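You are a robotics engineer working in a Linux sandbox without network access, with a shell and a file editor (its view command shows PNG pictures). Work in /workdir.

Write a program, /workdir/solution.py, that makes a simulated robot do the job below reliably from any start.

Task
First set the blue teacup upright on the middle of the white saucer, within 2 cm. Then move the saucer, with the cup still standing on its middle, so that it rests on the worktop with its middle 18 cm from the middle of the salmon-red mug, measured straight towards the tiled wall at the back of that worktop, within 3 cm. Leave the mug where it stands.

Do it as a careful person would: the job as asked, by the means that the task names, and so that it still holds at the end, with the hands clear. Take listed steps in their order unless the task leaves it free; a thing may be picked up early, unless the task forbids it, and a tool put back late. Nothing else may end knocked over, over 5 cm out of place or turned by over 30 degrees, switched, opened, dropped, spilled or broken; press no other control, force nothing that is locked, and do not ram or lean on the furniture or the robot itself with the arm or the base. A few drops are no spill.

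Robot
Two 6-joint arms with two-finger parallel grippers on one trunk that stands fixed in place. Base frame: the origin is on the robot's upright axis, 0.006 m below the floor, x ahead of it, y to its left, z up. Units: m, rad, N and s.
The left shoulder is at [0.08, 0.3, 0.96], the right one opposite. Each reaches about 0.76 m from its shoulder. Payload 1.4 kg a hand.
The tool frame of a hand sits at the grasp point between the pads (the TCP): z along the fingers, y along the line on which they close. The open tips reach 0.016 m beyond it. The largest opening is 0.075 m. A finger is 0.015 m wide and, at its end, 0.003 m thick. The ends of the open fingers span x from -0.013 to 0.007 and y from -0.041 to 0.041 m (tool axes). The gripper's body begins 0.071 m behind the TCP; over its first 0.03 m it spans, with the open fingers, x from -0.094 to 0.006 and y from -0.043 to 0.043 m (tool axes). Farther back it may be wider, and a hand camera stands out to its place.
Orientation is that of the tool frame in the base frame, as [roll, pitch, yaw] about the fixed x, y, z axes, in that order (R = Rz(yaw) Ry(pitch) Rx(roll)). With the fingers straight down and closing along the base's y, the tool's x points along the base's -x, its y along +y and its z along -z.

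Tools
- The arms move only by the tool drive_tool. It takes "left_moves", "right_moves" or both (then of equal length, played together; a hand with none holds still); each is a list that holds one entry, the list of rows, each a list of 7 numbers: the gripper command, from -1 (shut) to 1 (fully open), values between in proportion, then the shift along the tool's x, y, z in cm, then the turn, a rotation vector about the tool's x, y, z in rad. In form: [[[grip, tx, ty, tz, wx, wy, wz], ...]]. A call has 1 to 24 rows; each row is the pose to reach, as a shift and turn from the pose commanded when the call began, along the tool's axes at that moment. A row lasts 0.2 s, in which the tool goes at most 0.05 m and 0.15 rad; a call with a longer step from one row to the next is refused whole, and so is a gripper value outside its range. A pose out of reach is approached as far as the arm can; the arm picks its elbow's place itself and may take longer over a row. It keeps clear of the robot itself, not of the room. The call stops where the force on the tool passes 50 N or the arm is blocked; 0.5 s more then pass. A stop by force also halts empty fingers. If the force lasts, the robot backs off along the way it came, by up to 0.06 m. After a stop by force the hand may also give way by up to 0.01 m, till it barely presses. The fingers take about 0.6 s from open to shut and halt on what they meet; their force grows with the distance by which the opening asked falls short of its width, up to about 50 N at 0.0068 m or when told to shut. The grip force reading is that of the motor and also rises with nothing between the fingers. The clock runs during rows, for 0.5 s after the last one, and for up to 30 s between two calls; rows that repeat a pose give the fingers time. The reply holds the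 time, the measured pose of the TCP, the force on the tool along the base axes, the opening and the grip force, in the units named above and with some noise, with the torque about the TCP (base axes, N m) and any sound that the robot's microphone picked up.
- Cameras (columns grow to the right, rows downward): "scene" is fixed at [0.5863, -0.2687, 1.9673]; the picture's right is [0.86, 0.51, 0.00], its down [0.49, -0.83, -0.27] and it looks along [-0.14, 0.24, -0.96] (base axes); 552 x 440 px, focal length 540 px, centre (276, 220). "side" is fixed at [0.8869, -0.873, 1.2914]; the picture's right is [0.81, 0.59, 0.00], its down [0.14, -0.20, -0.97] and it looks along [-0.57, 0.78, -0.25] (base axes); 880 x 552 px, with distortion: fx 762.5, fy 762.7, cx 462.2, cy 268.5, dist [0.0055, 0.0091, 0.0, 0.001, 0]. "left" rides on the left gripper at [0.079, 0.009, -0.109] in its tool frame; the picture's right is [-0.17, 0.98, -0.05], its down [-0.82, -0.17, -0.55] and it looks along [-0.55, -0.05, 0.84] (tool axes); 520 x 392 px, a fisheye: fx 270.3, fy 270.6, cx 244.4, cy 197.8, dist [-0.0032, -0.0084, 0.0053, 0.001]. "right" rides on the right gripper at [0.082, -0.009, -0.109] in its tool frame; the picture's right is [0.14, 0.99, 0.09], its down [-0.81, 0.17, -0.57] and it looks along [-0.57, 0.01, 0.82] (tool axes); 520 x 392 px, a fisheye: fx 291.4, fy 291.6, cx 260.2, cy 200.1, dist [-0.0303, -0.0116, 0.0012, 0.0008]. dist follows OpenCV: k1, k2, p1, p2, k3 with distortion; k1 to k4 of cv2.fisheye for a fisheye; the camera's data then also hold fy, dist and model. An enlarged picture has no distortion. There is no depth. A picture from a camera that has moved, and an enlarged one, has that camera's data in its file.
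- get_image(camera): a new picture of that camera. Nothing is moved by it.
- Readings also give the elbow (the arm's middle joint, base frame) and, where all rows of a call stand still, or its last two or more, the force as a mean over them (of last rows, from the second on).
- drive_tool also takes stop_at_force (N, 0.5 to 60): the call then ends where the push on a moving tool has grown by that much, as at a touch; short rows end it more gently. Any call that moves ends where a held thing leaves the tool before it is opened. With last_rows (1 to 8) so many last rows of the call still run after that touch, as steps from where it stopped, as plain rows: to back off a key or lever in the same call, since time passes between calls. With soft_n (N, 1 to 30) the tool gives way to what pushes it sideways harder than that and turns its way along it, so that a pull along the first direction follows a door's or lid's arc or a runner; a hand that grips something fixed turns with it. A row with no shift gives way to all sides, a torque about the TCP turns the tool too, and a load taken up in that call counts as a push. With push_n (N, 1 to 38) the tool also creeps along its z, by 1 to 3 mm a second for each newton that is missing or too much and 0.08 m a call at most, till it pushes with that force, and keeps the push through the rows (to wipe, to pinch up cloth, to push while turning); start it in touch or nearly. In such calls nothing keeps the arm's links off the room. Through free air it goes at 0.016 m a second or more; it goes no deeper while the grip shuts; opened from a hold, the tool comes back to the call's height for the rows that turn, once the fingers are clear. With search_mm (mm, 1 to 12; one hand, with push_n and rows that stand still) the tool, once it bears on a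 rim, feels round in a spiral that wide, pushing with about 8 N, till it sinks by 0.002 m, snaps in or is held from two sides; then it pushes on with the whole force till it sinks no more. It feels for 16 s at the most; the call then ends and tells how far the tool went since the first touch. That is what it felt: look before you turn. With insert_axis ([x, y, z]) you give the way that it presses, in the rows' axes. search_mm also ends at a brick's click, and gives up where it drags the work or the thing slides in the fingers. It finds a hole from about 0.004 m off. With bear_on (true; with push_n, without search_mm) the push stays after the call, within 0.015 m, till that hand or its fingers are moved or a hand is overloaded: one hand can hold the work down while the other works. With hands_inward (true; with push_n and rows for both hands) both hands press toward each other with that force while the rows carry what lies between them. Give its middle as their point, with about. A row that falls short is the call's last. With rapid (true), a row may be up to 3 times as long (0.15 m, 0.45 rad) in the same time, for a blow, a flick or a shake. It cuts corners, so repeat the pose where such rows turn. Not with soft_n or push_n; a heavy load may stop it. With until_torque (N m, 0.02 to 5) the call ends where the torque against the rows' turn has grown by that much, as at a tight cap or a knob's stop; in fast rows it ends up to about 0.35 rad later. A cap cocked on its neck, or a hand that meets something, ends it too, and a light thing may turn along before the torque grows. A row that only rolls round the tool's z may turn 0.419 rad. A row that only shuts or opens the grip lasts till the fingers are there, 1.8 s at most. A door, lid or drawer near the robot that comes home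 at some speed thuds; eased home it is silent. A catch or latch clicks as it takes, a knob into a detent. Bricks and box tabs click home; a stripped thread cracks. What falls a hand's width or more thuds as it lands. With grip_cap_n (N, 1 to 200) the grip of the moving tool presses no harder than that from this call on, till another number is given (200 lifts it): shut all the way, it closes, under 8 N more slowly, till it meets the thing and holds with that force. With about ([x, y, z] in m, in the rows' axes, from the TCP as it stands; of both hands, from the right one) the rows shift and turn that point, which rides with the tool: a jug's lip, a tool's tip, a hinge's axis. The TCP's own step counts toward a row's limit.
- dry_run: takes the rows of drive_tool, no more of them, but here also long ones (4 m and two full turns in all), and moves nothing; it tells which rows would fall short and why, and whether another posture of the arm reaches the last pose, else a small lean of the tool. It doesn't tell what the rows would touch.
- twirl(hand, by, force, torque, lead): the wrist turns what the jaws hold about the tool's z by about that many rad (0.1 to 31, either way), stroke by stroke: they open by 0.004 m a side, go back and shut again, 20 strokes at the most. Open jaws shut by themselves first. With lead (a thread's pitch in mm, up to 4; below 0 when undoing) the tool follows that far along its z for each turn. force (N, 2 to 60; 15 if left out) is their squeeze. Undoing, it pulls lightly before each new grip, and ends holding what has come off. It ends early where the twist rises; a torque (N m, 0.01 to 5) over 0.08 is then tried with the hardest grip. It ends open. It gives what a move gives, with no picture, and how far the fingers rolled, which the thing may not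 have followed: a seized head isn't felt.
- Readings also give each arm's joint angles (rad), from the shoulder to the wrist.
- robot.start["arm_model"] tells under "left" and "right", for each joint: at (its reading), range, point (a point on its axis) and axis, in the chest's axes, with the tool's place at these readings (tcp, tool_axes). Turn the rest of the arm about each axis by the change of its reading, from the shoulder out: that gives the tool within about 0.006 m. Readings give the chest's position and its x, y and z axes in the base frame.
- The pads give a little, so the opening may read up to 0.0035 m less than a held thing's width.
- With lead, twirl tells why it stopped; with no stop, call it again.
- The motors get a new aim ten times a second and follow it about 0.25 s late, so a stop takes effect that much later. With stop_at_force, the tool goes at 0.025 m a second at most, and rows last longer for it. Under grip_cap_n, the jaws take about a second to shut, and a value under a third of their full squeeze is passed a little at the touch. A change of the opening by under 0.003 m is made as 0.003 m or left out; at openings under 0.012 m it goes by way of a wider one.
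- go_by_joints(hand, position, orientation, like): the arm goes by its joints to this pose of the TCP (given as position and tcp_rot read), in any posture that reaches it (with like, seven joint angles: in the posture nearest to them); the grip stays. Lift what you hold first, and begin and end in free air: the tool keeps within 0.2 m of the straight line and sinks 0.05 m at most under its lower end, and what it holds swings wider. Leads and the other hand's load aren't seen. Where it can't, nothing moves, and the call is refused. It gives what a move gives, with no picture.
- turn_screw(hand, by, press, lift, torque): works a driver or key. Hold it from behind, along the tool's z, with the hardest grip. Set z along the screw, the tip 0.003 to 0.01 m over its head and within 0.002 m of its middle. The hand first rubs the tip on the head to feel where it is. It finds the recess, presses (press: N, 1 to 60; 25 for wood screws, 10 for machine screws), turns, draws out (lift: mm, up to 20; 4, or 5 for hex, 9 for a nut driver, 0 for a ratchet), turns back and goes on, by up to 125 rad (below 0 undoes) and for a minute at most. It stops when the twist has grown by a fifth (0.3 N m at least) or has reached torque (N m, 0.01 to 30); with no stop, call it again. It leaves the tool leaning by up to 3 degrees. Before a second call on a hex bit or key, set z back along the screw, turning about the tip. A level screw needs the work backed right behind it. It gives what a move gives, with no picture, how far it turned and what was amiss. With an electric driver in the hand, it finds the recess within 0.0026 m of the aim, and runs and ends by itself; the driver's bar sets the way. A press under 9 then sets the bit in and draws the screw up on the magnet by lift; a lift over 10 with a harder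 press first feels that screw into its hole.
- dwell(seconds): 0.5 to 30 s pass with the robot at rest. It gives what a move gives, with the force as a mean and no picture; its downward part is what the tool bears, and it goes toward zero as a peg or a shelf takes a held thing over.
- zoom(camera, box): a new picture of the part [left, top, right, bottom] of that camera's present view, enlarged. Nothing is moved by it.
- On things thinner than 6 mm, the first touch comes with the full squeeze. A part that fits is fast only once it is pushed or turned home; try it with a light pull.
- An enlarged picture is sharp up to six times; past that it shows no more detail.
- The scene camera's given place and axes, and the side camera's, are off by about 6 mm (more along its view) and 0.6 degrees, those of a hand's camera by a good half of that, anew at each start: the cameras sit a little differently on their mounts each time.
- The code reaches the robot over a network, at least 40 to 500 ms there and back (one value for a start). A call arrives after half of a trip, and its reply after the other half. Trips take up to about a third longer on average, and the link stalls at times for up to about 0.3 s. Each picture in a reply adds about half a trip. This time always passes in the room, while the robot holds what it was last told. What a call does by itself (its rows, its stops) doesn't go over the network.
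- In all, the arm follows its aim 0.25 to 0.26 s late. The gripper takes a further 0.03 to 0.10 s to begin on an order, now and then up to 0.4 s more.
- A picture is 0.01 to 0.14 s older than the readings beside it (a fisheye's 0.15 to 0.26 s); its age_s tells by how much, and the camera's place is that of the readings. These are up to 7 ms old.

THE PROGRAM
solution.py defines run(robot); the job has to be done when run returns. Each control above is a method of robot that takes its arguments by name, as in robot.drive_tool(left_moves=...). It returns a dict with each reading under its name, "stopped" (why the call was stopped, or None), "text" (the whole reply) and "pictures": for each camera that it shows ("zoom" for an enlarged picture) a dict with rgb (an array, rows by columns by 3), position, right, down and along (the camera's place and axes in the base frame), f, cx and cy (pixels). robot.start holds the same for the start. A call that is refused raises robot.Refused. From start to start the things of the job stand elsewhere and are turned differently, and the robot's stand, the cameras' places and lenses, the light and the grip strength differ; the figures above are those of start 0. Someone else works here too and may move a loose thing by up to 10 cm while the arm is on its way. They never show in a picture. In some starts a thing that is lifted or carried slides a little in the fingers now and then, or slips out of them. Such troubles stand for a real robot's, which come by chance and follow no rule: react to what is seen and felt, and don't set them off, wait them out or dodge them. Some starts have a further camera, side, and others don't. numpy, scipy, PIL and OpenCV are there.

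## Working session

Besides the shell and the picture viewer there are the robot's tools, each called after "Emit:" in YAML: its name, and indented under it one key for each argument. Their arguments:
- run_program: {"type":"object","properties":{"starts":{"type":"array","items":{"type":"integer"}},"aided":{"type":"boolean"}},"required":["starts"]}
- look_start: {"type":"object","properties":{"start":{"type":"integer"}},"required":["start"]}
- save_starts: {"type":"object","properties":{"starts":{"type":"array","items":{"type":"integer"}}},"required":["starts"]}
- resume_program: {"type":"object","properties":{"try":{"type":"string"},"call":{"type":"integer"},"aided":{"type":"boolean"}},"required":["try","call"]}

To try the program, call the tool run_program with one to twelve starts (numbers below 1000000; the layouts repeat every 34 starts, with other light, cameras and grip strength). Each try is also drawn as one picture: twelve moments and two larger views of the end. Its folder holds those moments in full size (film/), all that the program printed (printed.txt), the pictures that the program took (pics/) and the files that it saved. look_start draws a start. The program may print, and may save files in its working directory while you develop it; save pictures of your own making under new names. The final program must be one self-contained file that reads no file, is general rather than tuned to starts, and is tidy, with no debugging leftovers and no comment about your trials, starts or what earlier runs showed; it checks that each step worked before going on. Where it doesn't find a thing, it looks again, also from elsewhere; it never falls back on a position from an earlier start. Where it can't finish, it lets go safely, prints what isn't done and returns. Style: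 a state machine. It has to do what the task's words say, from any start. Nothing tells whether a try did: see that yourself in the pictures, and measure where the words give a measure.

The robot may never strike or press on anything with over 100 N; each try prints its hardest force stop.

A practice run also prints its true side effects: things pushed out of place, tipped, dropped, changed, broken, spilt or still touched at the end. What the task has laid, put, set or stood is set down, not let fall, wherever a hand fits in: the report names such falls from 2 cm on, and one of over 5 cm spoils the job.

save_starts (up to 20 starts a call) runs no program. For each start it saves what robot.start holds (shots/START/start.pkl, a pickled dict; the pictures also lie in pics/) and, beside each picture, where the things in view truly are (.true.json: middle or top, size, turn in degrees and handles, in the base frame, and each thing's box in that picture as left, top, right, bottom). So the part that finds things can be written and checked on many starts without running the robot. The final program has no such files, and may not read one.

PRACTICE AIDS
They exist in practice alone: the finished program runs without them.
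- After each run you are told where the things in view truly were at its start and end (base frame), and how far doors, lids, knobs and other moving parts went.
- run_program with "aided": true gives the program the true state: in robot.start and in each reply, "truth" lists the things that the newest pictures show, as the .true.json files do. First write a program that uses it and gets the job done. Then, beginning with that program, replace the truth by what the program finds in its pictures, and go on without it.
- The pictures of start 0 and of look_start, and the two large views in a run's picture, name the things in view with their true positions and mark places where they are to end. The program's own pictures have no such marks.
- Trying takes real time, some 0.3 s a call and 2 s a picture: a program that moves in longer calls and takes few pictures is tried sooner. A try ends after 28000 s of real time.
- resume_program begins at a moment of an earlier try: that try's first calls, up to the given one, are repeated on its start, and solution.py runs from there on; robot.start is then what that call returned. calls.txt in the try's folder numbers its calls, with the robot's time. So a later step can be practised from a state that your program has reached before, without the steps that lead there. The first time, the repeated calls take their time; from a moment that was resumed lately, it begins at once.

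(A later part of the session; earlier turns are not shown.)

```bash
cd /workdir && cat src/b_arm.py src/c_plan.py
```

```text
# ---------------------------------------------------------------- the arms
# A posture is (swing, shoulder, elbow, wrist pitch, wrist yaw, roll); a path is an array of postures.

SHOULDER = {'right': np.array([0.06, -0.3, 0.96]), 'left': np.array([0.06, 0.3, 0.96])}
HUB, UPPER_ARM, FOREARM, WRIST, FOREARM_BEND = 0.02, 0.264, 0.2523, 0.074, 0.2402
TOOL = np.array([0.044, 0.0, 0.1663])
LOWEST = np.array([-2.0, -1.5, 0.26, -1.525, -1.5, -2.04])
HIGHEST = np.array([2.0, 2.0, 2.79, 1.525, 1.5, 2.04])
SPARE = np.array([0.9, 0.1, 0.1, 0.035, 0.2, 0.06])
FRICTION = np.array([0.003, 0.011, 0.006, 0.006, 0.005, 0.005])  # rad that a joint stays behind
STIFFNESS = np.array([80, 80, 80, 10, 10, 10])  # N m / rad
THINNEST = {'cup': 0.0012, 'saucer': 0.0002}  # the least that the opening reads with a rim in the jaws
FOLDED = np.array([0.0, -0.66, 1.82, 1.22, 0.0, 0.0])
LOOKOUT = {'right': np.array([0.5, -0.36, 0.9, 1.48, 0.0, 0.0]), 'left': np.array([-0.5, -0.36, 0.9, 1.48, 0.0, 0.0])}


class Setback(Exception):
    """A step has not gone as it should."""


def forward(hand, posture):
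    """The tool's place and axes, and the places of elbow and wrist."""
    swing, shoulder, elbow, pitch, yaw, roll = np.asarray(posture).T
    out, dip = heading(swing), shoulder + elbow + FOREARM_BEND + pitch

    def link(angle):
        return np.sin(angle)[..., None] * out + np.cos(angle)[..., None] * UP

    axes = (Rotation.from_euler('ZY', np.stack([swing, dip], -1))
            * Rotation.from_euler('XZ', np.stack([yaw, roll], -1))).as_matrix()
    at_elbow = SHOULDER[hand] + HUB * out + UPPER_ARM * link(shoulder)
    at_wrist = at_elbow + FOREARM * link(shoulder + elbow)
    return at_wrist + WRIST * link(dip) + axes @ TOOL, axes, at_elbow, at_wrist


def inverse(hand, place, axes):
    """The elbow-up posture for a tool pose; the arm comes out straight where it is too short."""
    x, z = axes[..., 0], axes[..., 2]
    root = place - axes @ TOOL - SHOULDER[hand]
    swing = bearing(root)
    out, across = heading(swing), heading(swing + np.pi / 2)
    dip = np.arctan2((z * out).sum(-1), z[..., 2]) % (2 * np.pi)
    level_x = np.cos(dip)[..., None] * out - np.sin(dip)[..., None] * UP
    roll = np.arctan2((x * np.cross(z, level_x)).sum(-1), (x * level_x).sum(-1))
    ahead, above = length(flat(root)) - WRIST * np.sin(dip) - HUB, root[..., 2] - WRIST * np.cos(dip)
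    cosine = (ahead ** 2 + above ** 2 - UPPER_ARM ** 2 - FOREARM ** 2) / (2 * UPPER_ARM * FOREARM)
    elbow = np.arccos(np.clip(cosine, -1, 1))
    shoulder = np.arctan2(ahead, above) - np.arctan2(FOREARM * np.sin(elbow), UPPER_ARM + FOREARM * np.cos(elbow))
    return np.stack([swing, shoulder, elbow, dip - shoulder - elbow - FOREARM_BEND,
                     -np.arcsin(np.clip((z * across).sum(-1), -1, 1)), roll], -1)


def reachable(postures):
    return ((postures > LOWEST + SPARE) & (postures < HIGHEST - SPARE)).all(-1)


def within_limits(postures):
    """The nearest postures that the joints allow; a straight elbow is bent without lowering the wrist."""
    bend = np.maximum(LOWEST[2] - postures[..., 2:3], 0)
    return np.clip(postures + bend * [0, -0.49, 1, -0.51, 0, 0], LOWEST, HIGHEST)


def shifted(hand, posture, shift):
    place, axes = forward(hand, posture)[:2]
    return within_limits(inverse(hand, place + shift, axes))


def raised(hand, postures, rise):
    """The postures with the tool higher by rise, by the shoulder alone."""
    lever = length(flat(forward(hand, postures)[0] - SHOULDER[hand])) - HUB
    return postures - np.multiply.outer(rise / lever, np.eye(6)[1])


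def subdivide(hand, path, step):
    """The path after its first posture, in steps no longer than step for the tool."""
    pieces = []
    for a, b in zip(path[:-1], path[1:]):
        places, axes = forward(hand, np.linspace(a, b, 9))[:2]
        turns = Rotation.from_matrix(axes[1:] @ axes[:-1].transpose(0, 2, 1)).magnitude()
        count = 8 * max(length(np.diff(places, axis=0)).max() / step, turns.max() / min(0.13, 5 * step))
        pieces.append(np.linspace(a, b, int(count) + 2)[1:])
    return np.concatenate(pieces)


class Arm:
    """One arm, driven with allowance for the friction in its joints and their give under a load."""

    def __init__(self, robot, hand):
        self.robot, self.hand = robot, hand
        self.note(robot.start)
        self.aim, self.grip, self.load, self.folded = (self.place, self.axes), self.opening, 0.0, False

    def note(self, reply):
        self.place = np.array(reply[self.hand + '_position'])
        self.axes = Rotation.from_euler('xyz', reply[self.hand + '_tcp_rot']).as_matrix()
        self.posture = inverse(self.hand, self.place, self.axes)
        self.opening = reply[self.hand + '_opening']

    def holds(self, kind):
        return THINNEST[kind] < self.opening < 0.014

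    def play(self, places, axes, grips, **options):
        self.folded = False
        for first in range(0, len(places), 24):
            part = slice(first, first + 24)
            origin, frame = self.aim
            rows = np.c_[np.clip(grips[part] / 0.0375 - 1, -1, 1), 100 * (places[part] - origin) @ frame,
                         Rotation.from_matrix(frame.T @ axes[part]).as_rotvec()]
            reply = self.robot.drive_tool(**{self.hand + '_moves': [rows.tolist()]}, **options)
            self.note(reply)
            if reply['stopped'] or 'out of reach' in reply['text']:
                self.aim = self.place, self.axes
                raise Setback(reply['stopped'] or 'a pose was out of reach')
            self.aim = places[part][-1], axes[part][-1]

    def levers(self, posture):
        """How far a held thing rises for each joint's turn."""
        places, axes = forward(self.hand, posture + 1e-4 * np.eye(7, 6))[:2]
        heights = places[:, 2] + 0.03 * axes[:, 2, 2]
        return (heights[:6] - heights[6]) / 1e-4

    def follow(self, path, step=0.035, opening=None, gently=False):
        """Go through the postures and come to rest, while the jaws go to the given opening."""
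        path = within_limits(np.array(path))
        aims = path + FRICTION * np.clip(np.diff([self.posture, *path], axis=0) / 0.004, -1, 1)
        aims += [self.load * self.levers(posture) / STIFFNESS for posture in path]
        aims = subdivide(self.hand, [inverse(self.hand, *self.aim), *within_limits(aims)], step)
        if gently:
            aims = aims[np.round((len(aims) - 1) * np.sin(np.linspace(0.1, np.pi / 2, 22)) ** 2).astype(int)]
        grips = np.full(len(aims) + 2, self.grip)
        if opening is not None:
            grips, self.grip = np.linspace(max(self.opening, 0.013), opening, len(grips)), opening
        self.play(*forward(self.hand, np.r_[aims, aims[[-1, -1]]])[:2], grips)

    def settle(self, path, step=0.01, tries=2):
        """Follow the path, then make up for any sag by learning the load."""
        self.follow(path, step)
        end = within_limits(path[-1])
        for _ in range(tries):
            sag = forward(self.hand, end)[0][2] - self.place[2]
            if abs(sag) < 0.004:
                break
            self.load = np.clip(self.load + sag / np.sum(self.levers(end) ** 2 / STIFFNESS), -1.5, 7)
            self.follow([end], 0.008)

    def shut(self, force):
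        """Close the jaws where the hand is; the opening tells afterwards what they hold."""
        self.grip = 0.0
        try:
            self.play(self.aim[0][None], self.aim[1][None], np.zeros(1), grip_cap_n=force)
        except Setback:
            pass

    def fold(self):
        """Go up and to the resting posture before the worktop, which also renews the commanded pose."""
        place, axes = forward(self.hand, FOLDED)[:2]
        rise = place[2] - 0.02 - self.place[2]
        if rise > 0.02:
            self.follow([shifted(self.hand, self.posture, share * rise * UP) for share in (0.25, 0.5, 0.75, 1)])
        like = np.array([0, FOLDED[1], 0, FOLDED[2] + FOREARM_BEND, FOLDED[3], np.pi / 2, 0])
        try:
            self.note(self.robot.go_by_joints(hand=self.hand, position=place.tolist(), like=like.tolist(),
                                              orientation=Rotation.from_matrix(axes).as_euler('xyz').tolist()))
            self.aim = (place, axes) if length(self.place - place) < 0.03 else (self.place, self.axes)
        except self.robot.Refused:
            self.follow([FOLDED])
        self.load, self.folded = 0.0, True


# ---------------------------------------------------------------- planning
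# Both cup and saucer are pinched by the rim. `side` (1 or -1) says on which side the hand's camera is.

HAND_BALLS = np.array([  # x, y, z and radius in the tool's axes: fingers, body, motor, camera
    [-0.005, 0, 0, 0.012], [-0.015, 0, -0.025, 0.02], [-0.04, 0, -0.032, 0.02], [-0.02, 0, -0.055, 0.028],
    [-0.07, 0, -0.055, 0.028], [-0.015, 0.028, -0.078, 0.022], [-0.015, -0.028, -0.078, 0.022],
    [-0.074, 0.028, -0.078, 0.022], [-0.074, -0.028, -0.078, 0.022], [-0.044, 0, -0.115, 0.033],
    [-0.044, 0, -0.165, 0.038], [0.085, 0, -0.122, 0.022], [0.035, 0, -0.118, 0.02]])
ARM_SHARES, ARM_RADIUS = np.array([0.4, 0.6, 0.8, 1.0]), 0.04
CUP_WALL_LEAN, SAUCER_RIM_LEAN = np.radians(10), np.radians(67)
SAUCER_LEANS = SAUCER_RIM_LEAN, *np.radians([40, 22])  # the rim is pinched flat or, where room is short, hooked
PAD_ROLL = np.radians(2)  # the shut pads tip a saucer toward the hand's camera
SLIDE_STEP = 0.015


@dataclass
class World:
    """What the scene camera has shown; back points from the worktop's front edge to the wall."""
    cup: Thing
    saucer: Thing
    mug: Thing
    edge: np.ndarray
    back: np.ndarray
    clutter: Clutter

    @property
    def goal(self):
        return flat(self.mug.foot) + 0.18 * self.back + self.saucer.foot * UP

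    def crowding(self, hand, postures, things):
        """A cost for each posture that grows as the arm comes near the clutter, the worktop or these things."""
        place, axes, elbow, wrist = forward(hand, postures)
        centres = np.concatenate([place[:, None] + HAND_BALLS[:, :3] @ axes.transpose(0, 2, 1),
                                  elbow[:, None] + ARM_SHARES[:, None] * (wrist - elbow)[:, None]], 1)
        radii = np.r_[HAND_BALLS[:, 3], ARM_RADIUS + 0 * ARM_SHARES]
        cost = 0.25 * nearness((self.clutter.gap(centres) - radii).min(1), 0.03)
        cost += 1.5 * nearness((self.clutter.gap(centres, 'slim') - radii).min(1), 0.04)
        cost += 2 * np.maximum(radii - self.clutter.gap(centres, 'unseen'), 0).sum(1)
        cost += nearness((centres[..., 2] - radii)[:, 2:].min(1) - self.edge[2], 0.008)
        for thing in things:
            gap = (gap_to(thing, centres) - radii).min(1)
            cost += nearness(gap, 0.035) + 10 * nearness(gap, 0.014)
        return cost


def nearness(gap, margin):
    return np.clip(1 - gap / margin, 0, 2.5) ** 3


def gap_to(thing, points):
    """How far the points are from a cup or mug and its handle."""
    radius, height = np.multiply(RIM[thing.kind], thing.scale)
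    local = (points - thing.foot) @ thing.lean
    body = np.maximum(length(flat(local)) - radius - 0.002, local[..., 2] - height)
    loop = thing.foot + 0.6 * height * thing.axis + (radius + 0.015) * thing.handle
    return np.minimum(body, length(points - loop) - 0.28 * height)


def rim_pinch(thing, toward, lean, side):
    """Tool poses astride the near rim, heading toward and leaning from the thing's axis by these angles."""
    ahead, lean = heading(toward), np.asarray(lean)[..., None]
    z, outward = np.sin(lean) * ahead - np.cos(lean) * UP, -np.cos(lean) * ahead - np.sin(lean) * UP
    x = np.cross(side * outward, z)
    if thing.kind == 'cup':
        point = 0.062 * UP - 0.0405 * ahead + 0.008 * z + 0.017 * lean * outward
    else:
        point = 0.021 * UP - np.where(lean < SAUCER_RIM_LEAN, 0.073, 0.070) * ahead
    return thing.place(point + 0.0055 * x), thing.lean @ np.stack([x, side * outward, z], -1)


def cup_opening(lean):
    return min(0.05, 0.024 + 0.034 * lean)


def out_of_cup(cup, axes):
    """The direction in which open fingers come off a cup's rim."""
    return unit(0.4 * cup.axis - 0.6 * axes[:, 2])


def over_cup(hand, pinch, cup):
    """The posture from which the hand looks at the cup before this pinch."""
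    return shifted(hand, pinch, 0.07 * out_of_cup(cup, forward(hand, pinch)[1]) + 0.01 * UP)


def handle_in_the_way(cup, toward):
    return -heading(toward) @ cup.lean.T @ cup.handle > np.cos(np.radians(38))


def pinched_cup(side):
    """How a cup usually sits in shut fingers, in the tool's axes."""
    cup = Thing('cup', np.zeros(3))
    place, axes = rim_pinch(cup, 0, CUP_WALL_LEAN, side)
    return replace(cup, foot=-place @ axes, axis=UP @ axes)


def carried(held, place, axes):
    return replace(held, foot=place + axes @ held.foot, axis=axes @ held.axis)


def pairs(first, second):
    return [np.radians(v).ravel() for v in np.meshgrid(first, second)]


def plan_pinch(world, hand, side, cup, towards, offset=0, slack=0.036):
    """The best pinch of the cup from these headings: (cost, posture, heading, lean).

    Where the arm is too short for a deep pinch, the fingers may stay back by as much as slack.
    """
    toward, lean = pairs(np.degrees(towards), np.arange(8, 77))
    deep, axes = rim_pinch(cup, toward, lean, side)
    for short in np.arange(0, slack + 0.001, 0.002):
        place = deep - short * heading(toward)
        postures = inverse(hand, place, axes)
        if reachable(postures).any():
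            break
    cost = 2 * lean ** 2 + 200 * short + 0.5 * postures[:, 4] ** 2 + 3 * handle_in_the_way(cup, toward)
    cost += world.crowding(hand, inverse(hand, place - offset, axes), [world.mug])
    cost[~reachable(postures)] = np.inf
    best = cost.argmin()
    return cost[best], postures[best], toward[best], lean[best]


def plan_set_down(world, hand, held, stand):
    """How to put the held cup on its stand, as upright as the reach allows.

    Gives the cost, the posture in which it touches down, that in which it has righted itself, and the tilt between.
    """
    toward, tilt = pairs(np.arange(-90, 91, 5), np.arange(0, 60))
    ahead = unit(held.foot - (held.foot @ held.axis) * held.axis)
    frame = np.stack([ahead, np.cross(held.axis, ahead), held.axis])
    axes = stand.lean @ Rotation.from_euler('ZY', np.c_[toward, -tilt]).as_matrix() @ frame
    place = stand.foot + CUP_FOOT * np.sin(tilt)[:, None] * UP - axes @ held.foot
    down, righted = inverse(hand, place, axes), inverse(hand, place + 0.05 * tilt[:, None] * (axes @ ahead), axes)
    cost = 3 * tilt + 0.5 * down[:, 4] ** 2 + world.crowding(hand, down, [world.mug])
    cost[~(reachable(down) & reachable(righted))] = np.inf
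    best = cost.argmin()
    return cost[best], down[best], righted[best], tilt[best]


def at_height(hand, postures, held, height):
    """The postures raised or lowered till the held cup's lowest point is at this height."""
    skin = held.place(cup_skin())
    for _ in range(3):
        place, axes = forward(hand, postures)[:2]
        postures = raised(hand, postures, height - place[..., 2] - (axes[..., 2, :] @ skin.T).min(-1))
    return postures


def choose_cup_grip(world):
    """The hand, side and heading that best take the cup to the saucer."""
    options, towards = [], np.radians(np.arange(-180, 180, 5))
    for hand in SHOULDER:
        for side in (1, -1):
            take, first, toward, _ = plan_pinch(world, hand, side, world.cup, towards)
            leave, last = plan_set_down(world, hand, pinched_cup(side), cup_on(world.saucer))[:2]
            if np.isfinite(take + leave):
                way = at_height(hand, np.linspace(first, last, 9), pinched_cup(side), world.edge[2] + 0.035)
                way = np.r_[way, subdivide(hand, plan_transit(world, hand, over_cup(hand, first, world.cup)), 0.02)]
                options.append((take + leave + world.crowding(hand, way, [world.mug]).max(), hand, side, toward))
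    if not options:
        raise Setback('the cup is out of reach')
    return min(options)[1:]


def plan_transit(world, hand, target):
    """The freest of a few paths from the folded arm to the target posture."""
    fingers = unit(flat(forward(hand, target)[1][:, 2]))
    options = []
    for rise in (0.05, 0.1, 0.15):
        for back in (0, 0.04, 0.08):
            above = raised(hand, shifted(hand, target, -back * fingers), rise)
            for aside in (0, 0.25, -0.25, 0.5, -0.5):
                ready = np.r_[np.clip(target[0] + aside, -0.8, 0.8), FOLDED[1:5], target[5]]
                path = np.array([ready, above, target])
                cost = world.crowding(hand, subdivide(hand, path, 0.02), [world.mug, world.cup]).sum()
                options.append((cost + rise + back + 0.3 * abs(aside), path))
    return min(options, key=lambda option: option[0])[1]


def slide_costs(world, hand, side, lean, towards, cells):
    """What it costs this grip to carry the saucer through each cell and heading, and to take or leave it there."""
    place, axes = rim_pinch(Thing('saucer', 0 * UP), towards, lean, side)
    postures = inverse(hand, place[:, None, None] + cells, axes[:, None, None])
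    able = reachable(postures)
    crowding = np.zeros(able.shape)
    crowding[able] = world.crowding(hand, postures[able], [world.mug])
    backed_off = [ndimage.shift(layer, 0.03 / SLIDE_STEP * ahead[:2], order=1)
                  for layer, ahead in zip(crowding, heading(towards))]
    radius = RIM['saucer'][0]
    ground = (nearness(world.clutter.gap(cells) - radius, 0.015)
              + nearness(gap_to(world.mug, cells + 0.02 * UP) - radius, 0.025)
              + nearness((cells - world.edge) @ world.back - 0.05, 0.03))
    strain = postures[..., 4] ** 2 + 4 * nearness(postures[..., 2] - LOWEST[2], 0.45)
    carrying = np.where(able, 1 + strain + 20 * (crowding + ground), np.inf)
    return carrying, 0.05 * carrying + (0.4 + np.array(backed_off) if lean == SAUCER_RIM_LEAN else 1.4 + crowding)


def plan_slide(world):
    """The cheapest way of the saucer to its goal, up to the first change of grip: (hand, side, lean, way).

    Each row of the way holds the saucer's foot and the tool's heading.
    """
    grips = [(hand, side, lean) for hand in SHOULDER for side in (1, -1) for lean in SAUCER_LEANS]
    towards = np.radians(np.arange(-100, 101, 10))
    journey = np.round((world.saucer.foot - world.goal)[:2] / SLIDE_STEP).astype(int)
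    ticks = [np.arange(min(n, 0) - 14, max(n, 0) + 15) * SLIDE_STEP for n in journey]
    cells = world.goal + np.stack(np.meshgrid(*ticks, [0], indexing='ij'), -1)[:, :, 0]
    aside = length(cells - world.goal)
    carrying, changing = np.stack([slide_costs(world, *grip, towards, cells) for grip in grips], 1)
    changing += 5 * (handle_in_the_way(world.cup, towards)[:, None, None] & (aside > 0.016))

    nodes = np.arange(carrying.size).reshape(carrying.shape)
    loose = nodes.size + np.arange(aside.size).reshape(aside.shape)
    hooked = np.reshape([lean < SAUCER_RIM_LEAN for *_, lean in grips], (-1, 1, 1, 1))
    links = [(nodes, np.broadcast_to(loose, nodes.shape), changing)]
    for move in grid(0, (1, 1, 1), 1)[:13]:
        a, b = ((..., *(slice(max(s * d, 0), n + min(s * d, 0)) for d, n in zip(move, nodes.shape[1:])))
                for s in (1, -1))
        sideways = (heading(towards + np.pi / 2)[:, :2] @ unit(move[1:]))[:, None, None]
        effort = carrying + 30 * hooked * sideways ** 2  # a hooked saucer only follows along the fingers
        links.append((nodes[a], nodes[b], (effort[a] + effort[b]) / 2 * SLIDE_STEP * length(move)))
    tails, heads, weights = (np.concatenate([part.ravel() for part in column]) for column in zip(*links))
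    usable = np.isfinite(weights)
    graph = sparse.csr_matrix((weights[usable], (tails[usable], heads[usable])), [nodes.size + loose.size] * 2)
    source = loose.flat[length(cells - world.saucer.foot).argmin()]
    costs, before = dijkstra(graph, directed=False, indices=source, return_predecessors=True)
    ends = (aside < 0.016) & (loose != source) & np.isfinite(costs[loose])
    if not ends.any():
        raise Setback('the saucer cannot be taken to its place')

    node, leg = loose[ends][(costs[loose] + 100 * aside)[ends].argmin()], []
    while node != source:
        node, leg = before[node], [node, *leg] if node < nodes.size else []
    g, t, i, j = np.unravel_index(leg, nodes.shape)
    feet = cells[i, j] + np.linspace(1, 0, len(leg))[:, None] * (world.saucer.foot - cells[i[0], j[0]])
    way = np.pad(np.c_[feet, towards[t]], ((6, 6), (0, 0)), 'reflect', reflect_type='odd')
    return *grips[g[0]], ndimage.gaussian_filter1d(way, 1.3, axis=0)[6:-6]


class SaucerGrip:
    """The postures in which one hand, from one side, holds the saucer level, so that the cup does not slide."""

    def __init__(self, hand, side, lean):
        self.hand, self.side, self.lean = hand, side, lean
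        self.hooked = lean < SAUCER_RIM_LEAN
        self.opening = 0.03 if self.hooked else 0.025
        self.resting = self.hold = None  # the saucer as it was seen before the hold, and the posture for that hold
        self.sway = np.zeros(2)  # how far the readings lean from the truth, along the arm and across the hand
        self.level = UP @ self.pose(0 * UP, 0)[1]  # the saucer's axis in the tool's axes, as the pose has it
        self.seated = unit(self.level + [0 if self.hooked else PAD_ROLL, 0, 0])  # and as the shut pads set it

    def pose(self, foot, toward, up=UP):
        return rim_pinch(Thing('saucer', foot, up), toward, self.lean, self.side)

    def before_rim(self, toward):
        """The shift that takes the open fingers off the rim."""
        slope = np.pi / 2 - self.lean if self.hooked else 0
        return 0.03 * (np.sin(slope) * UP - np.cos(slope) * heading(toward))

    def way_out(self, toward):
        return self.opening, self.before_rim(toward) + 0.009 * UP

    def sway_directions(self, foot, toward):
        return heading([inverse(self.hand, *self.pose(foot, toward))[0], toward + np.pi / 2])

    def note_resting(self, saucer, toward):
        self.sway = np.linalg.lstsq(self.sway_directions(saucer.foot, toward).T, saucer.axis, rcond=None)[0]
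        self.resting, self.hold = saucer, self.posture(saucer.foot, toward)

    def note_pinched(self, saucer, axes):
        self.seated = saucer.axis @ axes

    def posture(self, foot, toward):
        place, axes = self.pose(foot, toward, unit(UP + self.sway @ self.sway_directions(foot, toward)))
        return inverse(self.hand, place, axes @ turn_between(self.seated, self.level))
```

```bash
cd /workdir && cat src/d_job.py; cat mk.sh ed.py t23.py t24.py
```

```text
# ---------------------------------------------------------------- surveying

WORK_AREA = np.array([0.62, 0.0, 0.91]), (0.32, 0.55, 0)  # roughly where a kitchen worktop lies before the robot
UPRIGHT = np.radians(15)
LYING = np.radians([58, 28])  # the tilts at which the cup comes to rest on its wall and on its handle
STANDING = dict(rise=0.002, lean=0.01, growth=0.01)  # how far the guess at a standing cup may be wrong


class Eyes:
    """Finds the crockery in the cameras' pictures."""

    def __init__(self, robot):
        self.robot = robot
        self.scene = View(robot.start['pictures']['scene'], 'scene')
        self.close = None  # the last enlargement

    def picture(self, camera):
        return View(self.robot.get_image(camera=camera)['pictures'][camera], camera)

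    def enlarge(self, view, thing):
        half = min(0.1 * view.pixels_per_metre(thing.mouth) / view.size[1], 0.4) * view.size
        centre = np.clip(view.project(thing.mouth), half, view.size - half)
        box = [int(v) for v in (*(centre - half), *(centre + half))]
        return View(self.robot.zoom(camera=view.name, box=box)['pictures']['zoom'])

    def find(self, view, guesses, feet, **doubts):
        """The first likely place that an enlargement bears out, or None; of tilted guesses, the best of a few."""
        tried, found = [], []
        for score, guess in search(view, guesses, feet):
            if score < 0.7 or len(tried) == 3 or found and guess.tilt < UPRIGHT:
                break
            if any(length(guess.foot - foot) < 0.02 for foot in tried):
                continue
            tried.append(guess.foot)
            close = self.close = self.enlarge(view, guess)
            thing = borne_out(close, fit(close, fit(close, guess, **doubts), **doubts))
            if thing:
                found.append(thing)
        return max(found, key=lambda thing: thing.match, default=None)

    def cup_upon(self, saucer):
        """The cup on the saucer that was last enlarged, or None."""
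        return borne_out(self.close, locate(self.close, cup_on(saucer), (0.04, 0.04, 0), **STANDING))

    def saucer_near(self, foot):
        """The saucer as the scene camera shows it near this place, or None."""
        guess = Thing('saucer', foot)
        self.close = self.enlarge(self.scene, guess)
        return borne_out(self.close, locate(self.close, guess, (0.03, 0.03, 0), lean=1e-4, rise=1e-4))

    def find_cup(self, view, saucer, up, feet):
        """The cup on the saucer, else standing or lying anywhere, or None."""
        lying = [Thing('cup', 0.024 * np.sin(tilt) * UP, np.cos(tilt) * UP + np.sin(tilt) * way)
                 for tilt in LYING for way in around(12)]
        return (saucer and self.cup_upon(saucer) or self.find(view, [Thing('cup', 0 * UP, up)], feet, **STANDING)
                or self.find(view, lying, feet, rise=0.005, lean=0.3, growth=0.01))

    def crockery(self, view, floor=None):
        """The saucer, cup and mug that this view shows, by kind; floor is their height if that is known."""
        centre, halves = WORK_AREA
        level = Thing('saucer', centre if floor is None else flat(centre) + floor * UP)
        sway = 0.1 if view.name in SHOULDER else 1e-4
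        saucers = [Thing('saucer', rise * UP) for rise in ((-0.02, 0, 0.02, 0.04) if floor is None else [0])]
        saucer = self.find(view, saucers, grid(level.foot, halves, 0.004),
                           rise=0.05 if floor is None else 1e-4, lean=sway)
        level = saucer or level
        feet = level.place(grid(flat(centre - level.foot), halves, 0.004))
        cup = self.find_cup(view, saucer, level.axis, feet)
        if cup:
            view.ignore(cup)
        mugs = [Thing('mug', 0 * UP, level.axis, scale) for scale in (0.94, 1.0, 1.06)]
        mug = self.find(view, mugs, feet, rise=1e-4, lean=1e-4, growth=0.05)
        return {thing.kind: thing for thing in (saucer, cup, mug) if thing}


def borrow(things, seen):
    """Add to things what only another camera has seen, levelled and lined up by a thing that both show."""
    level = seen['saucer'].lean if 'saucer' in seen else np.eye(3)
    shared = [kind for kind in ('mug', 'saucer', 'cup') if kind in things and kind in seen]
    for kind in seen.keys() - things.keys():
        thing = seen[kind]
        mine, theirs = (things[shared[0]].foot, seen[shared[0]].foot) if shared else (thing.foot, thing.foot)
        things[kind] = replace(thing, foot=mine + (thing.foot - theirs) @ level, axis=thing.axis @ level)


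# ---------------------------------------------------------------- the job

CUP_TOLERANCE, SAUCER_TOLERANCE = 0.013, 0.02
MOST_ROUNDS, MOST_CARRIES = 14, 4


def off_middle(cup, saucer):
    return length(flat(cup.mouth - saucer.mouth))


class Job:
    """A state machine: each state is a method that returns the next one, or None at the end."""

    def __init__(self, robot):
        self.robot, self.eyes = robot, Eyes(robot)
        self.arms = {hand: Arm(robot, hand) for hand in SHOULDER}
        self.world = None
        self.undone = 'the cup is not on the saucer, nor the saucer in its place'
        self.rounds = self.carries = 0
        self.arm = self.side = self.toward = None  # the arm that is out, and how it takes hold
        self.offset = np.zeros(3)  # from where the scene camera shows a thing to where that arm's readings put it
        self.way_out = None  # the opening and the shift that get the fingers off it again
        self.held = None  # the cup in the fingers, in the tool's axes
        self.way = None  # the saucer's planned way
        self.grip, self.saucer_grips = None, {}  # the present hold on the saucer, and all that have been tried

    def run(self):
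        state = self.clear_the_view
        while state:
            try:
                state = state()
            except (Setback, self.robot.Refused) as trouble:
                print(f'{state.__name__}: {trouble}')
                state = self.recover

    # ------------------------------------------------------------ deciding what is next

    def clear_the_view(self):
        self.rounds += 1
        if self.rounds > MOST_ROUNDS:
            return self.give_up
        for arm in self.arms.values():
            if not arm.folded:
                arm.fold()
        return self.survey

    def survey(self):
        world = self.world = self.observe()
        if world.cup.tilt > UPRIGHT or off_middle(world.cup, world.saucer) > CUP_TOLERANCE:
            self.undone, remedy = 'the cup does not stand on the middle of the saucer', self.reach_for_cup
        elif length(flat(world.saucer.foot - world.goal)) > SAUCER_TOLERANCE:
            self.undone, remedy = 'the saucer is not in its place behind the mug', self.reach_for_saucer
        else:
            print('Done: the cup stands on the saucer, and the saucer behind the mug.')
            return None
        return remedy if self.rounds < MOST_ROUNDS else self.give_up

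    def observe(self):
        known = self.world
        view = self.eyes.picture('scene')
        things = self.eyes.crockery(view, known.edge[2] if known else None)
        for camera in ('side', 'right', 'left'):
            if len(things) < len(RIM) and camera in self.robot.start['pictures']:
                borrow(things, self.look_from(camera))
        if len(things) < len(RIM):
            raise Setback(f'no camera shows the {" or ".join(RIM.keys() - things.keys())}')
        edge, back = (known.edge, known.back) if known else self.find_worktop(view, things)
        return World(**things, edge=edge, back=back, clutter=Clutter(view, edge, back, things.values()))

    def find_worktop(self, view, things):
        nearest = min((thing.foot for thing in things.values()), key=lambda foot: foot[0])
        edge, back, clarity = front_edge(view, flat(nearest) + things['saucer'].foot * UP)
        if clarity < 0.09:
            raise Setback("the worktop's front edge is not to be seen")
        return edge, back

    def look_from(self, camera):
        arm = self.arms.get(camera)
        if arm:
            arm.follow([LOOKOUT[camera]])
        seen = self.eyes.crockery(self.eyes.picture(camera))
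        if arm:
            arm.fold()
        return seen

    def give_up(self):
        print(f'Not done: {self.undone}.')

    # ------------------------------------------------------------ checks

    def sight(self, view, expected, halves, least=0.38, **doubts):
        """Measure a thing with the hand's camera, where the arm's readings put it."""
        seen = locate(view, replace(expected, scale=1.0), halves, **doubts)
        if seen.match < least or seen.axis @ expected.axis < np.cos(np.radians(25)):
            raise Setback(f'the {seen.kind} is not where it was')
        return seen

    def measure_held(self, view):
        arm = self.arm
        if not arm.holds('cup'):
            raise Setback('the cup is not in the fingers')
        cup = locate(view, carried(self.held, arm.place, arm.axes), [0.015] * 3, lean=0.2)
        if cup.match > 0.35:
            self.held = replace(cup, foot=(cup.foot - arm.place) @ arm.axes, axis=cup.axis @ arm.axes)
        view.ignore(carried(self.held, arm.place, arm.axes))

    # ------------------------------------------------------------ the cup onto the saucer

    def reach_for_cup(self):
        hand, self.side, self.toward = choose_cup_grip(self.world)
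        self.arm = self.arms[hand]
        _, pinch, _, lean = plan_pinch(self.world, hand, self.side, self.world.cup, [self.toward])
        hover = over_cup(hand, pinch, self.world.cup)
        self.arm.follow(plan_transit(self.world, hand, hover), opening=cup_opening(lean))
        return self.pinch_cup

    def pinch_cup(self):
        """Come closer till two looks agree on the cup's place, then pinch its rim."""
        arm, world, cup = self.arm, self.world, self.world.cup
        for look in range(4):
            cup = self.sight(self.eyes.picture(arm.hand), cup, [0.015 if look else 0.04] * 3)
            before, self.offset = self.offset, cup.mouth - world.cup.mouth
            steady = length(flat(self.offset - before)) < 0.01
            if length(flat(self.offset)) > 0.04 and not steady:
                raise Setback('the cup has been moved')
            cost, pinch, _, lean = plan_pinch(world, arm.hand, self.side, cup, [self.toward], self.offset, 0.016)
            if not np.isfinite(cost):
                raise Setback('the cup is out of reach')
            outward = out_of_cup(cup, forward(arm.hand, pinch)[1])
            arm.follow([shifted(arm.hand, pinch, 0.035 * outward)], 0.015, cup_opening(lean))
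            if look and steady:
                break
        self.way_out = cup_opening(lean), 0.045 * outward
        arm.settle([shifted(arm.hand, pinch, 0.015 * outward), pinch], tries=1)
        for force in (7, 15, 30):
            arm.shut(force)
        if not arm.holds('cup'):
            raise Setback('the fingers have missed the cup')
        self.held, self.carries, arm.load = pinched_cup(self.side), 0, 1.5
        return self.carry_cup

    def way_down(self, stand):
        cost, *way = plan_set_down(self.world, self.arm.hand, self.held, stand)
        if not np.isfinite(cost):
            raise Setback('the place for the cup is out of reach')
        return way

    def hover_cup(self, stand, rise=0.0):
        """Lift the cup just clear of the saucer's rim and bring it over the place where it is to stand."""
        arm, height = self.arm, self.world.edge[2] + self.offset[2] + 0.034 + rise
        drawn_in = shifted(arm.hand, arm.posture, -0.005 * heading(arm.posture[0]))
        arm.settle([at_height(arm.hand, drawn_in, self.held, height)], tries=3)
        self.measure_held(self.eyes.picture(arm.hand))
        over = self.way_down(stand)[0]
        arm.settle(at_height(arm.hand, np.linspace(arm.posture, over, 7)[1:], self.held, height), 0.02, tries=1)

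    def carry_cup(self):
        """Each new attempt goes higher, from where the hand's camera sees more."""
        self.carries += 1
        self.hover_cup(cup_on(Thing('saucer', self.world.saucer.foot + self.offset)), 0.035 * (self.carries - 1))
        return self.place_cup

    def place_cup(self):
        arm, world = self.arm, self.world
        saucer = Thing('saucer', world.saucer.foot + self.offset)
        for clearance, halves in ((0.014, [0.11, 0.11, 0.025]), (0.006, [0.012] * 3)):
            view = self.eyes.picture(arm.hand)
            self.measure_held(view)
            saucer = self.sight(view, saucer, halves)
            moved = flat(saucer.foot - self.offset - world.saucer.foot)
            if length(moved) > 0.03:
                world.saucer.foot = world.saucer.foot + moved
                self.hover_cup(cup_on(saucer))
            self.offset = saucer.foot - world.saucer.foot
            arm.settle([shifted(arm.hand, self.way_down(cup_on(saucer))[0], clearance * UP)], 0.008, tries=1)
        return self.set_down(cup_on(saucer))

    def put_cup_aside(self):
        self.carries += 1
        saucer = self.world.saucer.foot
        stand = Thing('cup', saucer + self.offset + 0.13 * unit(flat(self.world.cup.foot - saucer)))
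        self.hover_cup(stand)
        return self.set_down(stand)

    def set_down(self, stand):
        """Stand the cup down, let it take its own weight, and open the fingers as it rights itself."""
        arm = self.arm
        down, righted, tilt = self.way_down(stand)
        arm.follow([down], 0.006)
        arm.load = 0.0
        arm.follow([shifted(arm.hand, down, -0.003 * UP)], 0.006)
        self.held, self.way_out = None, (cup_opening(tilt + CUP_WALL_LEAN), 0.045 * out_of_cup(stand, arm.axes))
        self.world.cup = replace(self.world.cup, foot=stand.foot - self.offset, axis=UP)
        arm.follow(np.linspace(down, righted, 4), 0.005, np.clip(0.008 + 0.022 * np.tan(tilt), 0.013, 0.04))
        return self.let_go

    # ------------------------------------------------------------ the saucer to its place

    def reach_for_saucer(self):
        hand, self.side, lean, self.way = plan_slide(self.world)
        self.arm, self.offset, self.toward = self.arms[hand], np.zeros(3), self.way[0, 3]
        self.grip = self.saucer_grips.setdefault((hand, self.side, lean), SaucerGrip(hand, self.side, lean))
        pinch = self.grip.posture(self.world.saucer.foot, self.toward)
        hover = shifted(hand, pinch, 0.06 * UP + 1.15 * self.grip.before_rim(self.toward))
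        self.arm.follow(plan_transit(self.world, hand, hover), opening=self.grip.opening)
        return self.straddle_rim

    def straddle_rim(self):
        """Measure the saucer from above and again from the rim's height, and bring the fingers astride the rim."""
        arm, world, before = self.arm, self.world, self.grip.before_rim(self.toward)
        view = self.eyes.picture(arm.hand)
        cup = self.sight(view, world.cup, [0.04] * 3)
        view.ignore(cup)
        saucer = self.sight(view, Thing('saucer', world.saucer.foot + cup.foot - world.cup.foot, cup.axis), [0.012] * 3)
        self.approach_rim(saucer, [before + 0.018 * UP, before])
        view = self.eyes.picture(arm.hand)
        view.ignore(cup)
        saucer = self.sight(view, saucer, (0.002, 0.002, 0.005), least=0.3, shift=0.002, rise=0.003, lean=0.02)
        self.approach_rim(saucer, [self.grip.hooked * before / 6])
        return self.hook_saucer if self.grip.hooked else self.pinch_saucer

    def approach_rim(self, saucer, shifts):
        """Go through these places about the hold on the saucer."""
        self.grip.note_resting(saucer, self.toward)
        self.offset, self.way_out = saucer.foot - self.world.saucer.foot, self.grip.way_out(self.toward)
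        self.arm.settle([shifted(self.arm.hand, self.grip.hold, shift) for shift in shifts], tries=1)

    def pinch_saucer(self):
        arm, grip = self.arm, self.grip
        arm.follow([grip.hold], 0.008, 0.007)
        arm.shut(200)
        if not arm.holds('saucer'):
            raise Setback('the fingers have missed the saucer')
        pinched = locate(self.eyes.picture(arm.hand), grip.resting, (0, 0, 0.01), lean=0.06, shift=0.003)
        if pinched.match > 0.3 and pinched.axis @ grip.resting.axis > np.cos(np.radians(7)):
            grip.note_pinched(pinched, arm.axes)
        return self.slide_saucer

    def hook_saucer(self):
        """Close the fingers loosely about the rim and rest the inner one lightly on the saucer."""
        arm, grip = self.arm, self.grip
        arm.load = 0.0
        arm.follow([grip.hold], 0.008, 0.005 + 0.02 * np.sin(SAUCER_RIM_LEAN - grip.lean))
        arm.follow([shifted(arm.hand, grip.hold, -0.007 * UP)], 0.003)
        self.offset = self.offset + (arm.place - forward(arm.hand, grip.hold)[0] - 0.007) * UP
        return self.slide_saucer

    def slide_saucer(self):
        for leg in [self.way[:1], *np.array_split(self.way, np.ceil(len(self.way) / 6))]:
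            miss = self.slide_along(leg)
        if miss > 0.005:
            self.slide_along(self.way[-1:])
        return self.let_go

    def slide_along(self, leg):
        """Go along a leg of the way; see that the cup has stayed on the middle, and by how much the saucer is off."""
        arm, far = self.arm, len(leg) > 1
        try:
            path = [self.grip.posture(row[:3] + self.offset, row[3]) for row in leg]
            arm.follow(path, 0.001 if far else 0.003, gently=far)
        finally:
            toward = bearing(arm.axes[:, 2])
            self.way_out = self.grip.way_out(toward)
            self.world.cup.foot = flat(arm.place - self.offset) + 0.07 * heading(toward) + self.world.cup.foot * UP
        if not (self.grip.hooked or arm.holds('saucer')):
            raise Setback('the saucer has slipped from the fingers')
        saucer = self.eyes.saucer_near(leg[-1, :3])
        if not saucer:
            return 0.0
        cup, miss = self.eyes.cup_upon(saucer), flat(saucer.foot - leg[-1, :3])
        if cup and off_middle(cup, saucer) > CUP_TOLERANCE + 0.002:
            raise Setback('the cup has shifted on the saucer')
        self.offset = self.offset - miss
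        return length(miss)

    # ------------------------------------------------------------ getting clear

    def recover(self):
        if self.held and self.arm.holds('cup') and self.carries < MOST_CARRIES + 2:
            return self.carry_cup if self.carries < MOST_CARRIES else self.put_cup_aside
        if self.way_out:
            return self.let_go
        return self.withdraw if self.arm else self.clear_the_view

    def let_go(self):
        arm, (opening, shift), here = self.arm, self.way_out, self.arm.posture
        self.held, self.way_out, arm.load = None, None, 0.0
        if arm.grip < opening:
            arm.follow([here] * 2, 0.008, opening)
        arm.follow([shifted(arm.hand, here, shift)], 0.011)
        return self.withdraw

    def withdraw(self):
        arm, self.arm = self.arm, None
        arm.follow(plan_transit(self.world, arm.hand, arm.posture)[-2::-1])
        return self.clear_the_view


def run(robot):
    Job(robot).run()
#!/bin/bash
cd /workdir; cat src/a_vision.py src/b_arm.py src/c_plan.py src/d_job.py > solution.py
if [ "$1" != final ]; then if [ -n "$1" ]; then sed "/^#HOOK/r $1" src/z_dbg.py >> solution.py; else cat src/z_dbg.py >> solution.py; fi; fi
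python -m py_compile solution.py && wc -l solution.py
def sub(f,*pairs):
    s=open(f).read()
    for a,b in zip(pairs[::2],pairs[1::2]):
        assert s.count(a)==1,(s.count(a),a)
        s=s.replace(a,b)
    open(f,'w').write(s)
def cut(f,start,end,new):
    s=open(f).read(); i=s.index(start); j=s.index(end,i+1) if end else len(s)
    open(f,'w').write(s[:i]+new+s[j:])
A,B,C,D=['src/'+n+'.py' for n in 'a_vision b_arm c_plan d_job'.split()]
from t17 import *
def one(s):
    W,v=cached(s); L=layout(s); off=W.saucer.foot-np.r_[L['saucer'],L['z']]; o=[]
    for n,(c,r,top) in obstacles_of(s).items():
        if c[0]<0.66 and -0.47<c[1]<0.45 and top-L['z']>0.06:
            p=flat(c+off)+W.edge[2]*UP+r*around(16)
            if v.shows(v.project(p)).mean()>0.3: o.append((s,n,W.clutter.gap(p,'slim').max(),W.clutter.gap(p).max()))
    P=grid(np.array([0.55,-0.02,W.edge[2]]),(0.2,0.3,0),0.004)
    return o,(W.clutter.gap(P,'slim')<0).mean(),(W.clutter.gap(P)<0).mean(),s
if __name__=='__main__':
    SS=sorted(int(d) for d in os.listdir('shots') if d.isdigit())
    with Pool(2) as p: R=p.map(one,SS)
    O=sum([r[0] for r in R],[])
    print('; '.join(f'{s}({s%34}) {n} {a*1000:.0f}/{b*1000:.0f}' for s,n,a,b in O if a>0.025)); print(len(O),'things; area',np.mean([r[1:3] for r in R],0).round(4),'glass layouts',sorted({s%34 for s,n,a,b in O if 'tumbler' in n or 'glass' in n}))
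    f='dev/area.pkl'
    if os.path.exists(f):
        old=pickle.load(open(f,'rb')); print('grown:',[(r[3],round(float(r[1]-old[r[3]][0]),3),round(float(r[2]-old[r[3]][1]),3)) for r in R if r[3] in old and max(r[1]-old[r[3]][0],r[2]-old[r[3]][1])>0.025])
    else: pickle.dump({r[3]:r[1:3] for r in R},open(f,'wb'))
from t17 import *
ims=[];names=[]
for s in sorted(int(d) for d in os.listdir('shots') if d.isdigit()):
    if s%34 not in(12,17,27,29): continue
    W,v=cached(s); L=layout(s); off=W.saucer.foot-np.r_[L['saucer'],L['z']]
    if 'tumbler' not in obstacles_of(s): continue
    c=flat(obstacles_of(s)['tumbler'][0]+off)+W.edge[2]*UP
    P=grid(c,(0.08,0.08,0),0.002).reshape(81,81,3)[::-1,::-1]; uv=v.project(P).astype(np.float32)
    im=cv2.remap(v.camera['rgb'][:,:,::-1],uv[...,0],uv[...,1],cv2.INTER_LINEAR); im=np.clip(im*1.6,0,255).astype(np.uint8)
    for k,col in(('any',(0,255,0)),('slim',(0,0,255))):
        m=W.clutter.gap(P,k)<0.002; im[m&~ndimage.binary_erosion(m)]=col
    Q=v.project(grid(np.array([0.7,0,c[2]]),(0.3,0.6,0),0.008)); med=np.median(v.sample('detail',Q)[v.shows(Q)]); th=max(0.045,1.8*med)
    d=v.sample('detail',uv); g=np.dstack([np.clip(d/th*160,0,255)]*3).astype(np.uint8); g[d>th]=(0,200,255)
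    ims.append(cv2.resize(np.hstack([im,g]),None,fx=1.35,fy=1.35)); names.append(f'{s}')
cv2.imwrite('v/a.png',mont(ims,7,names))
```

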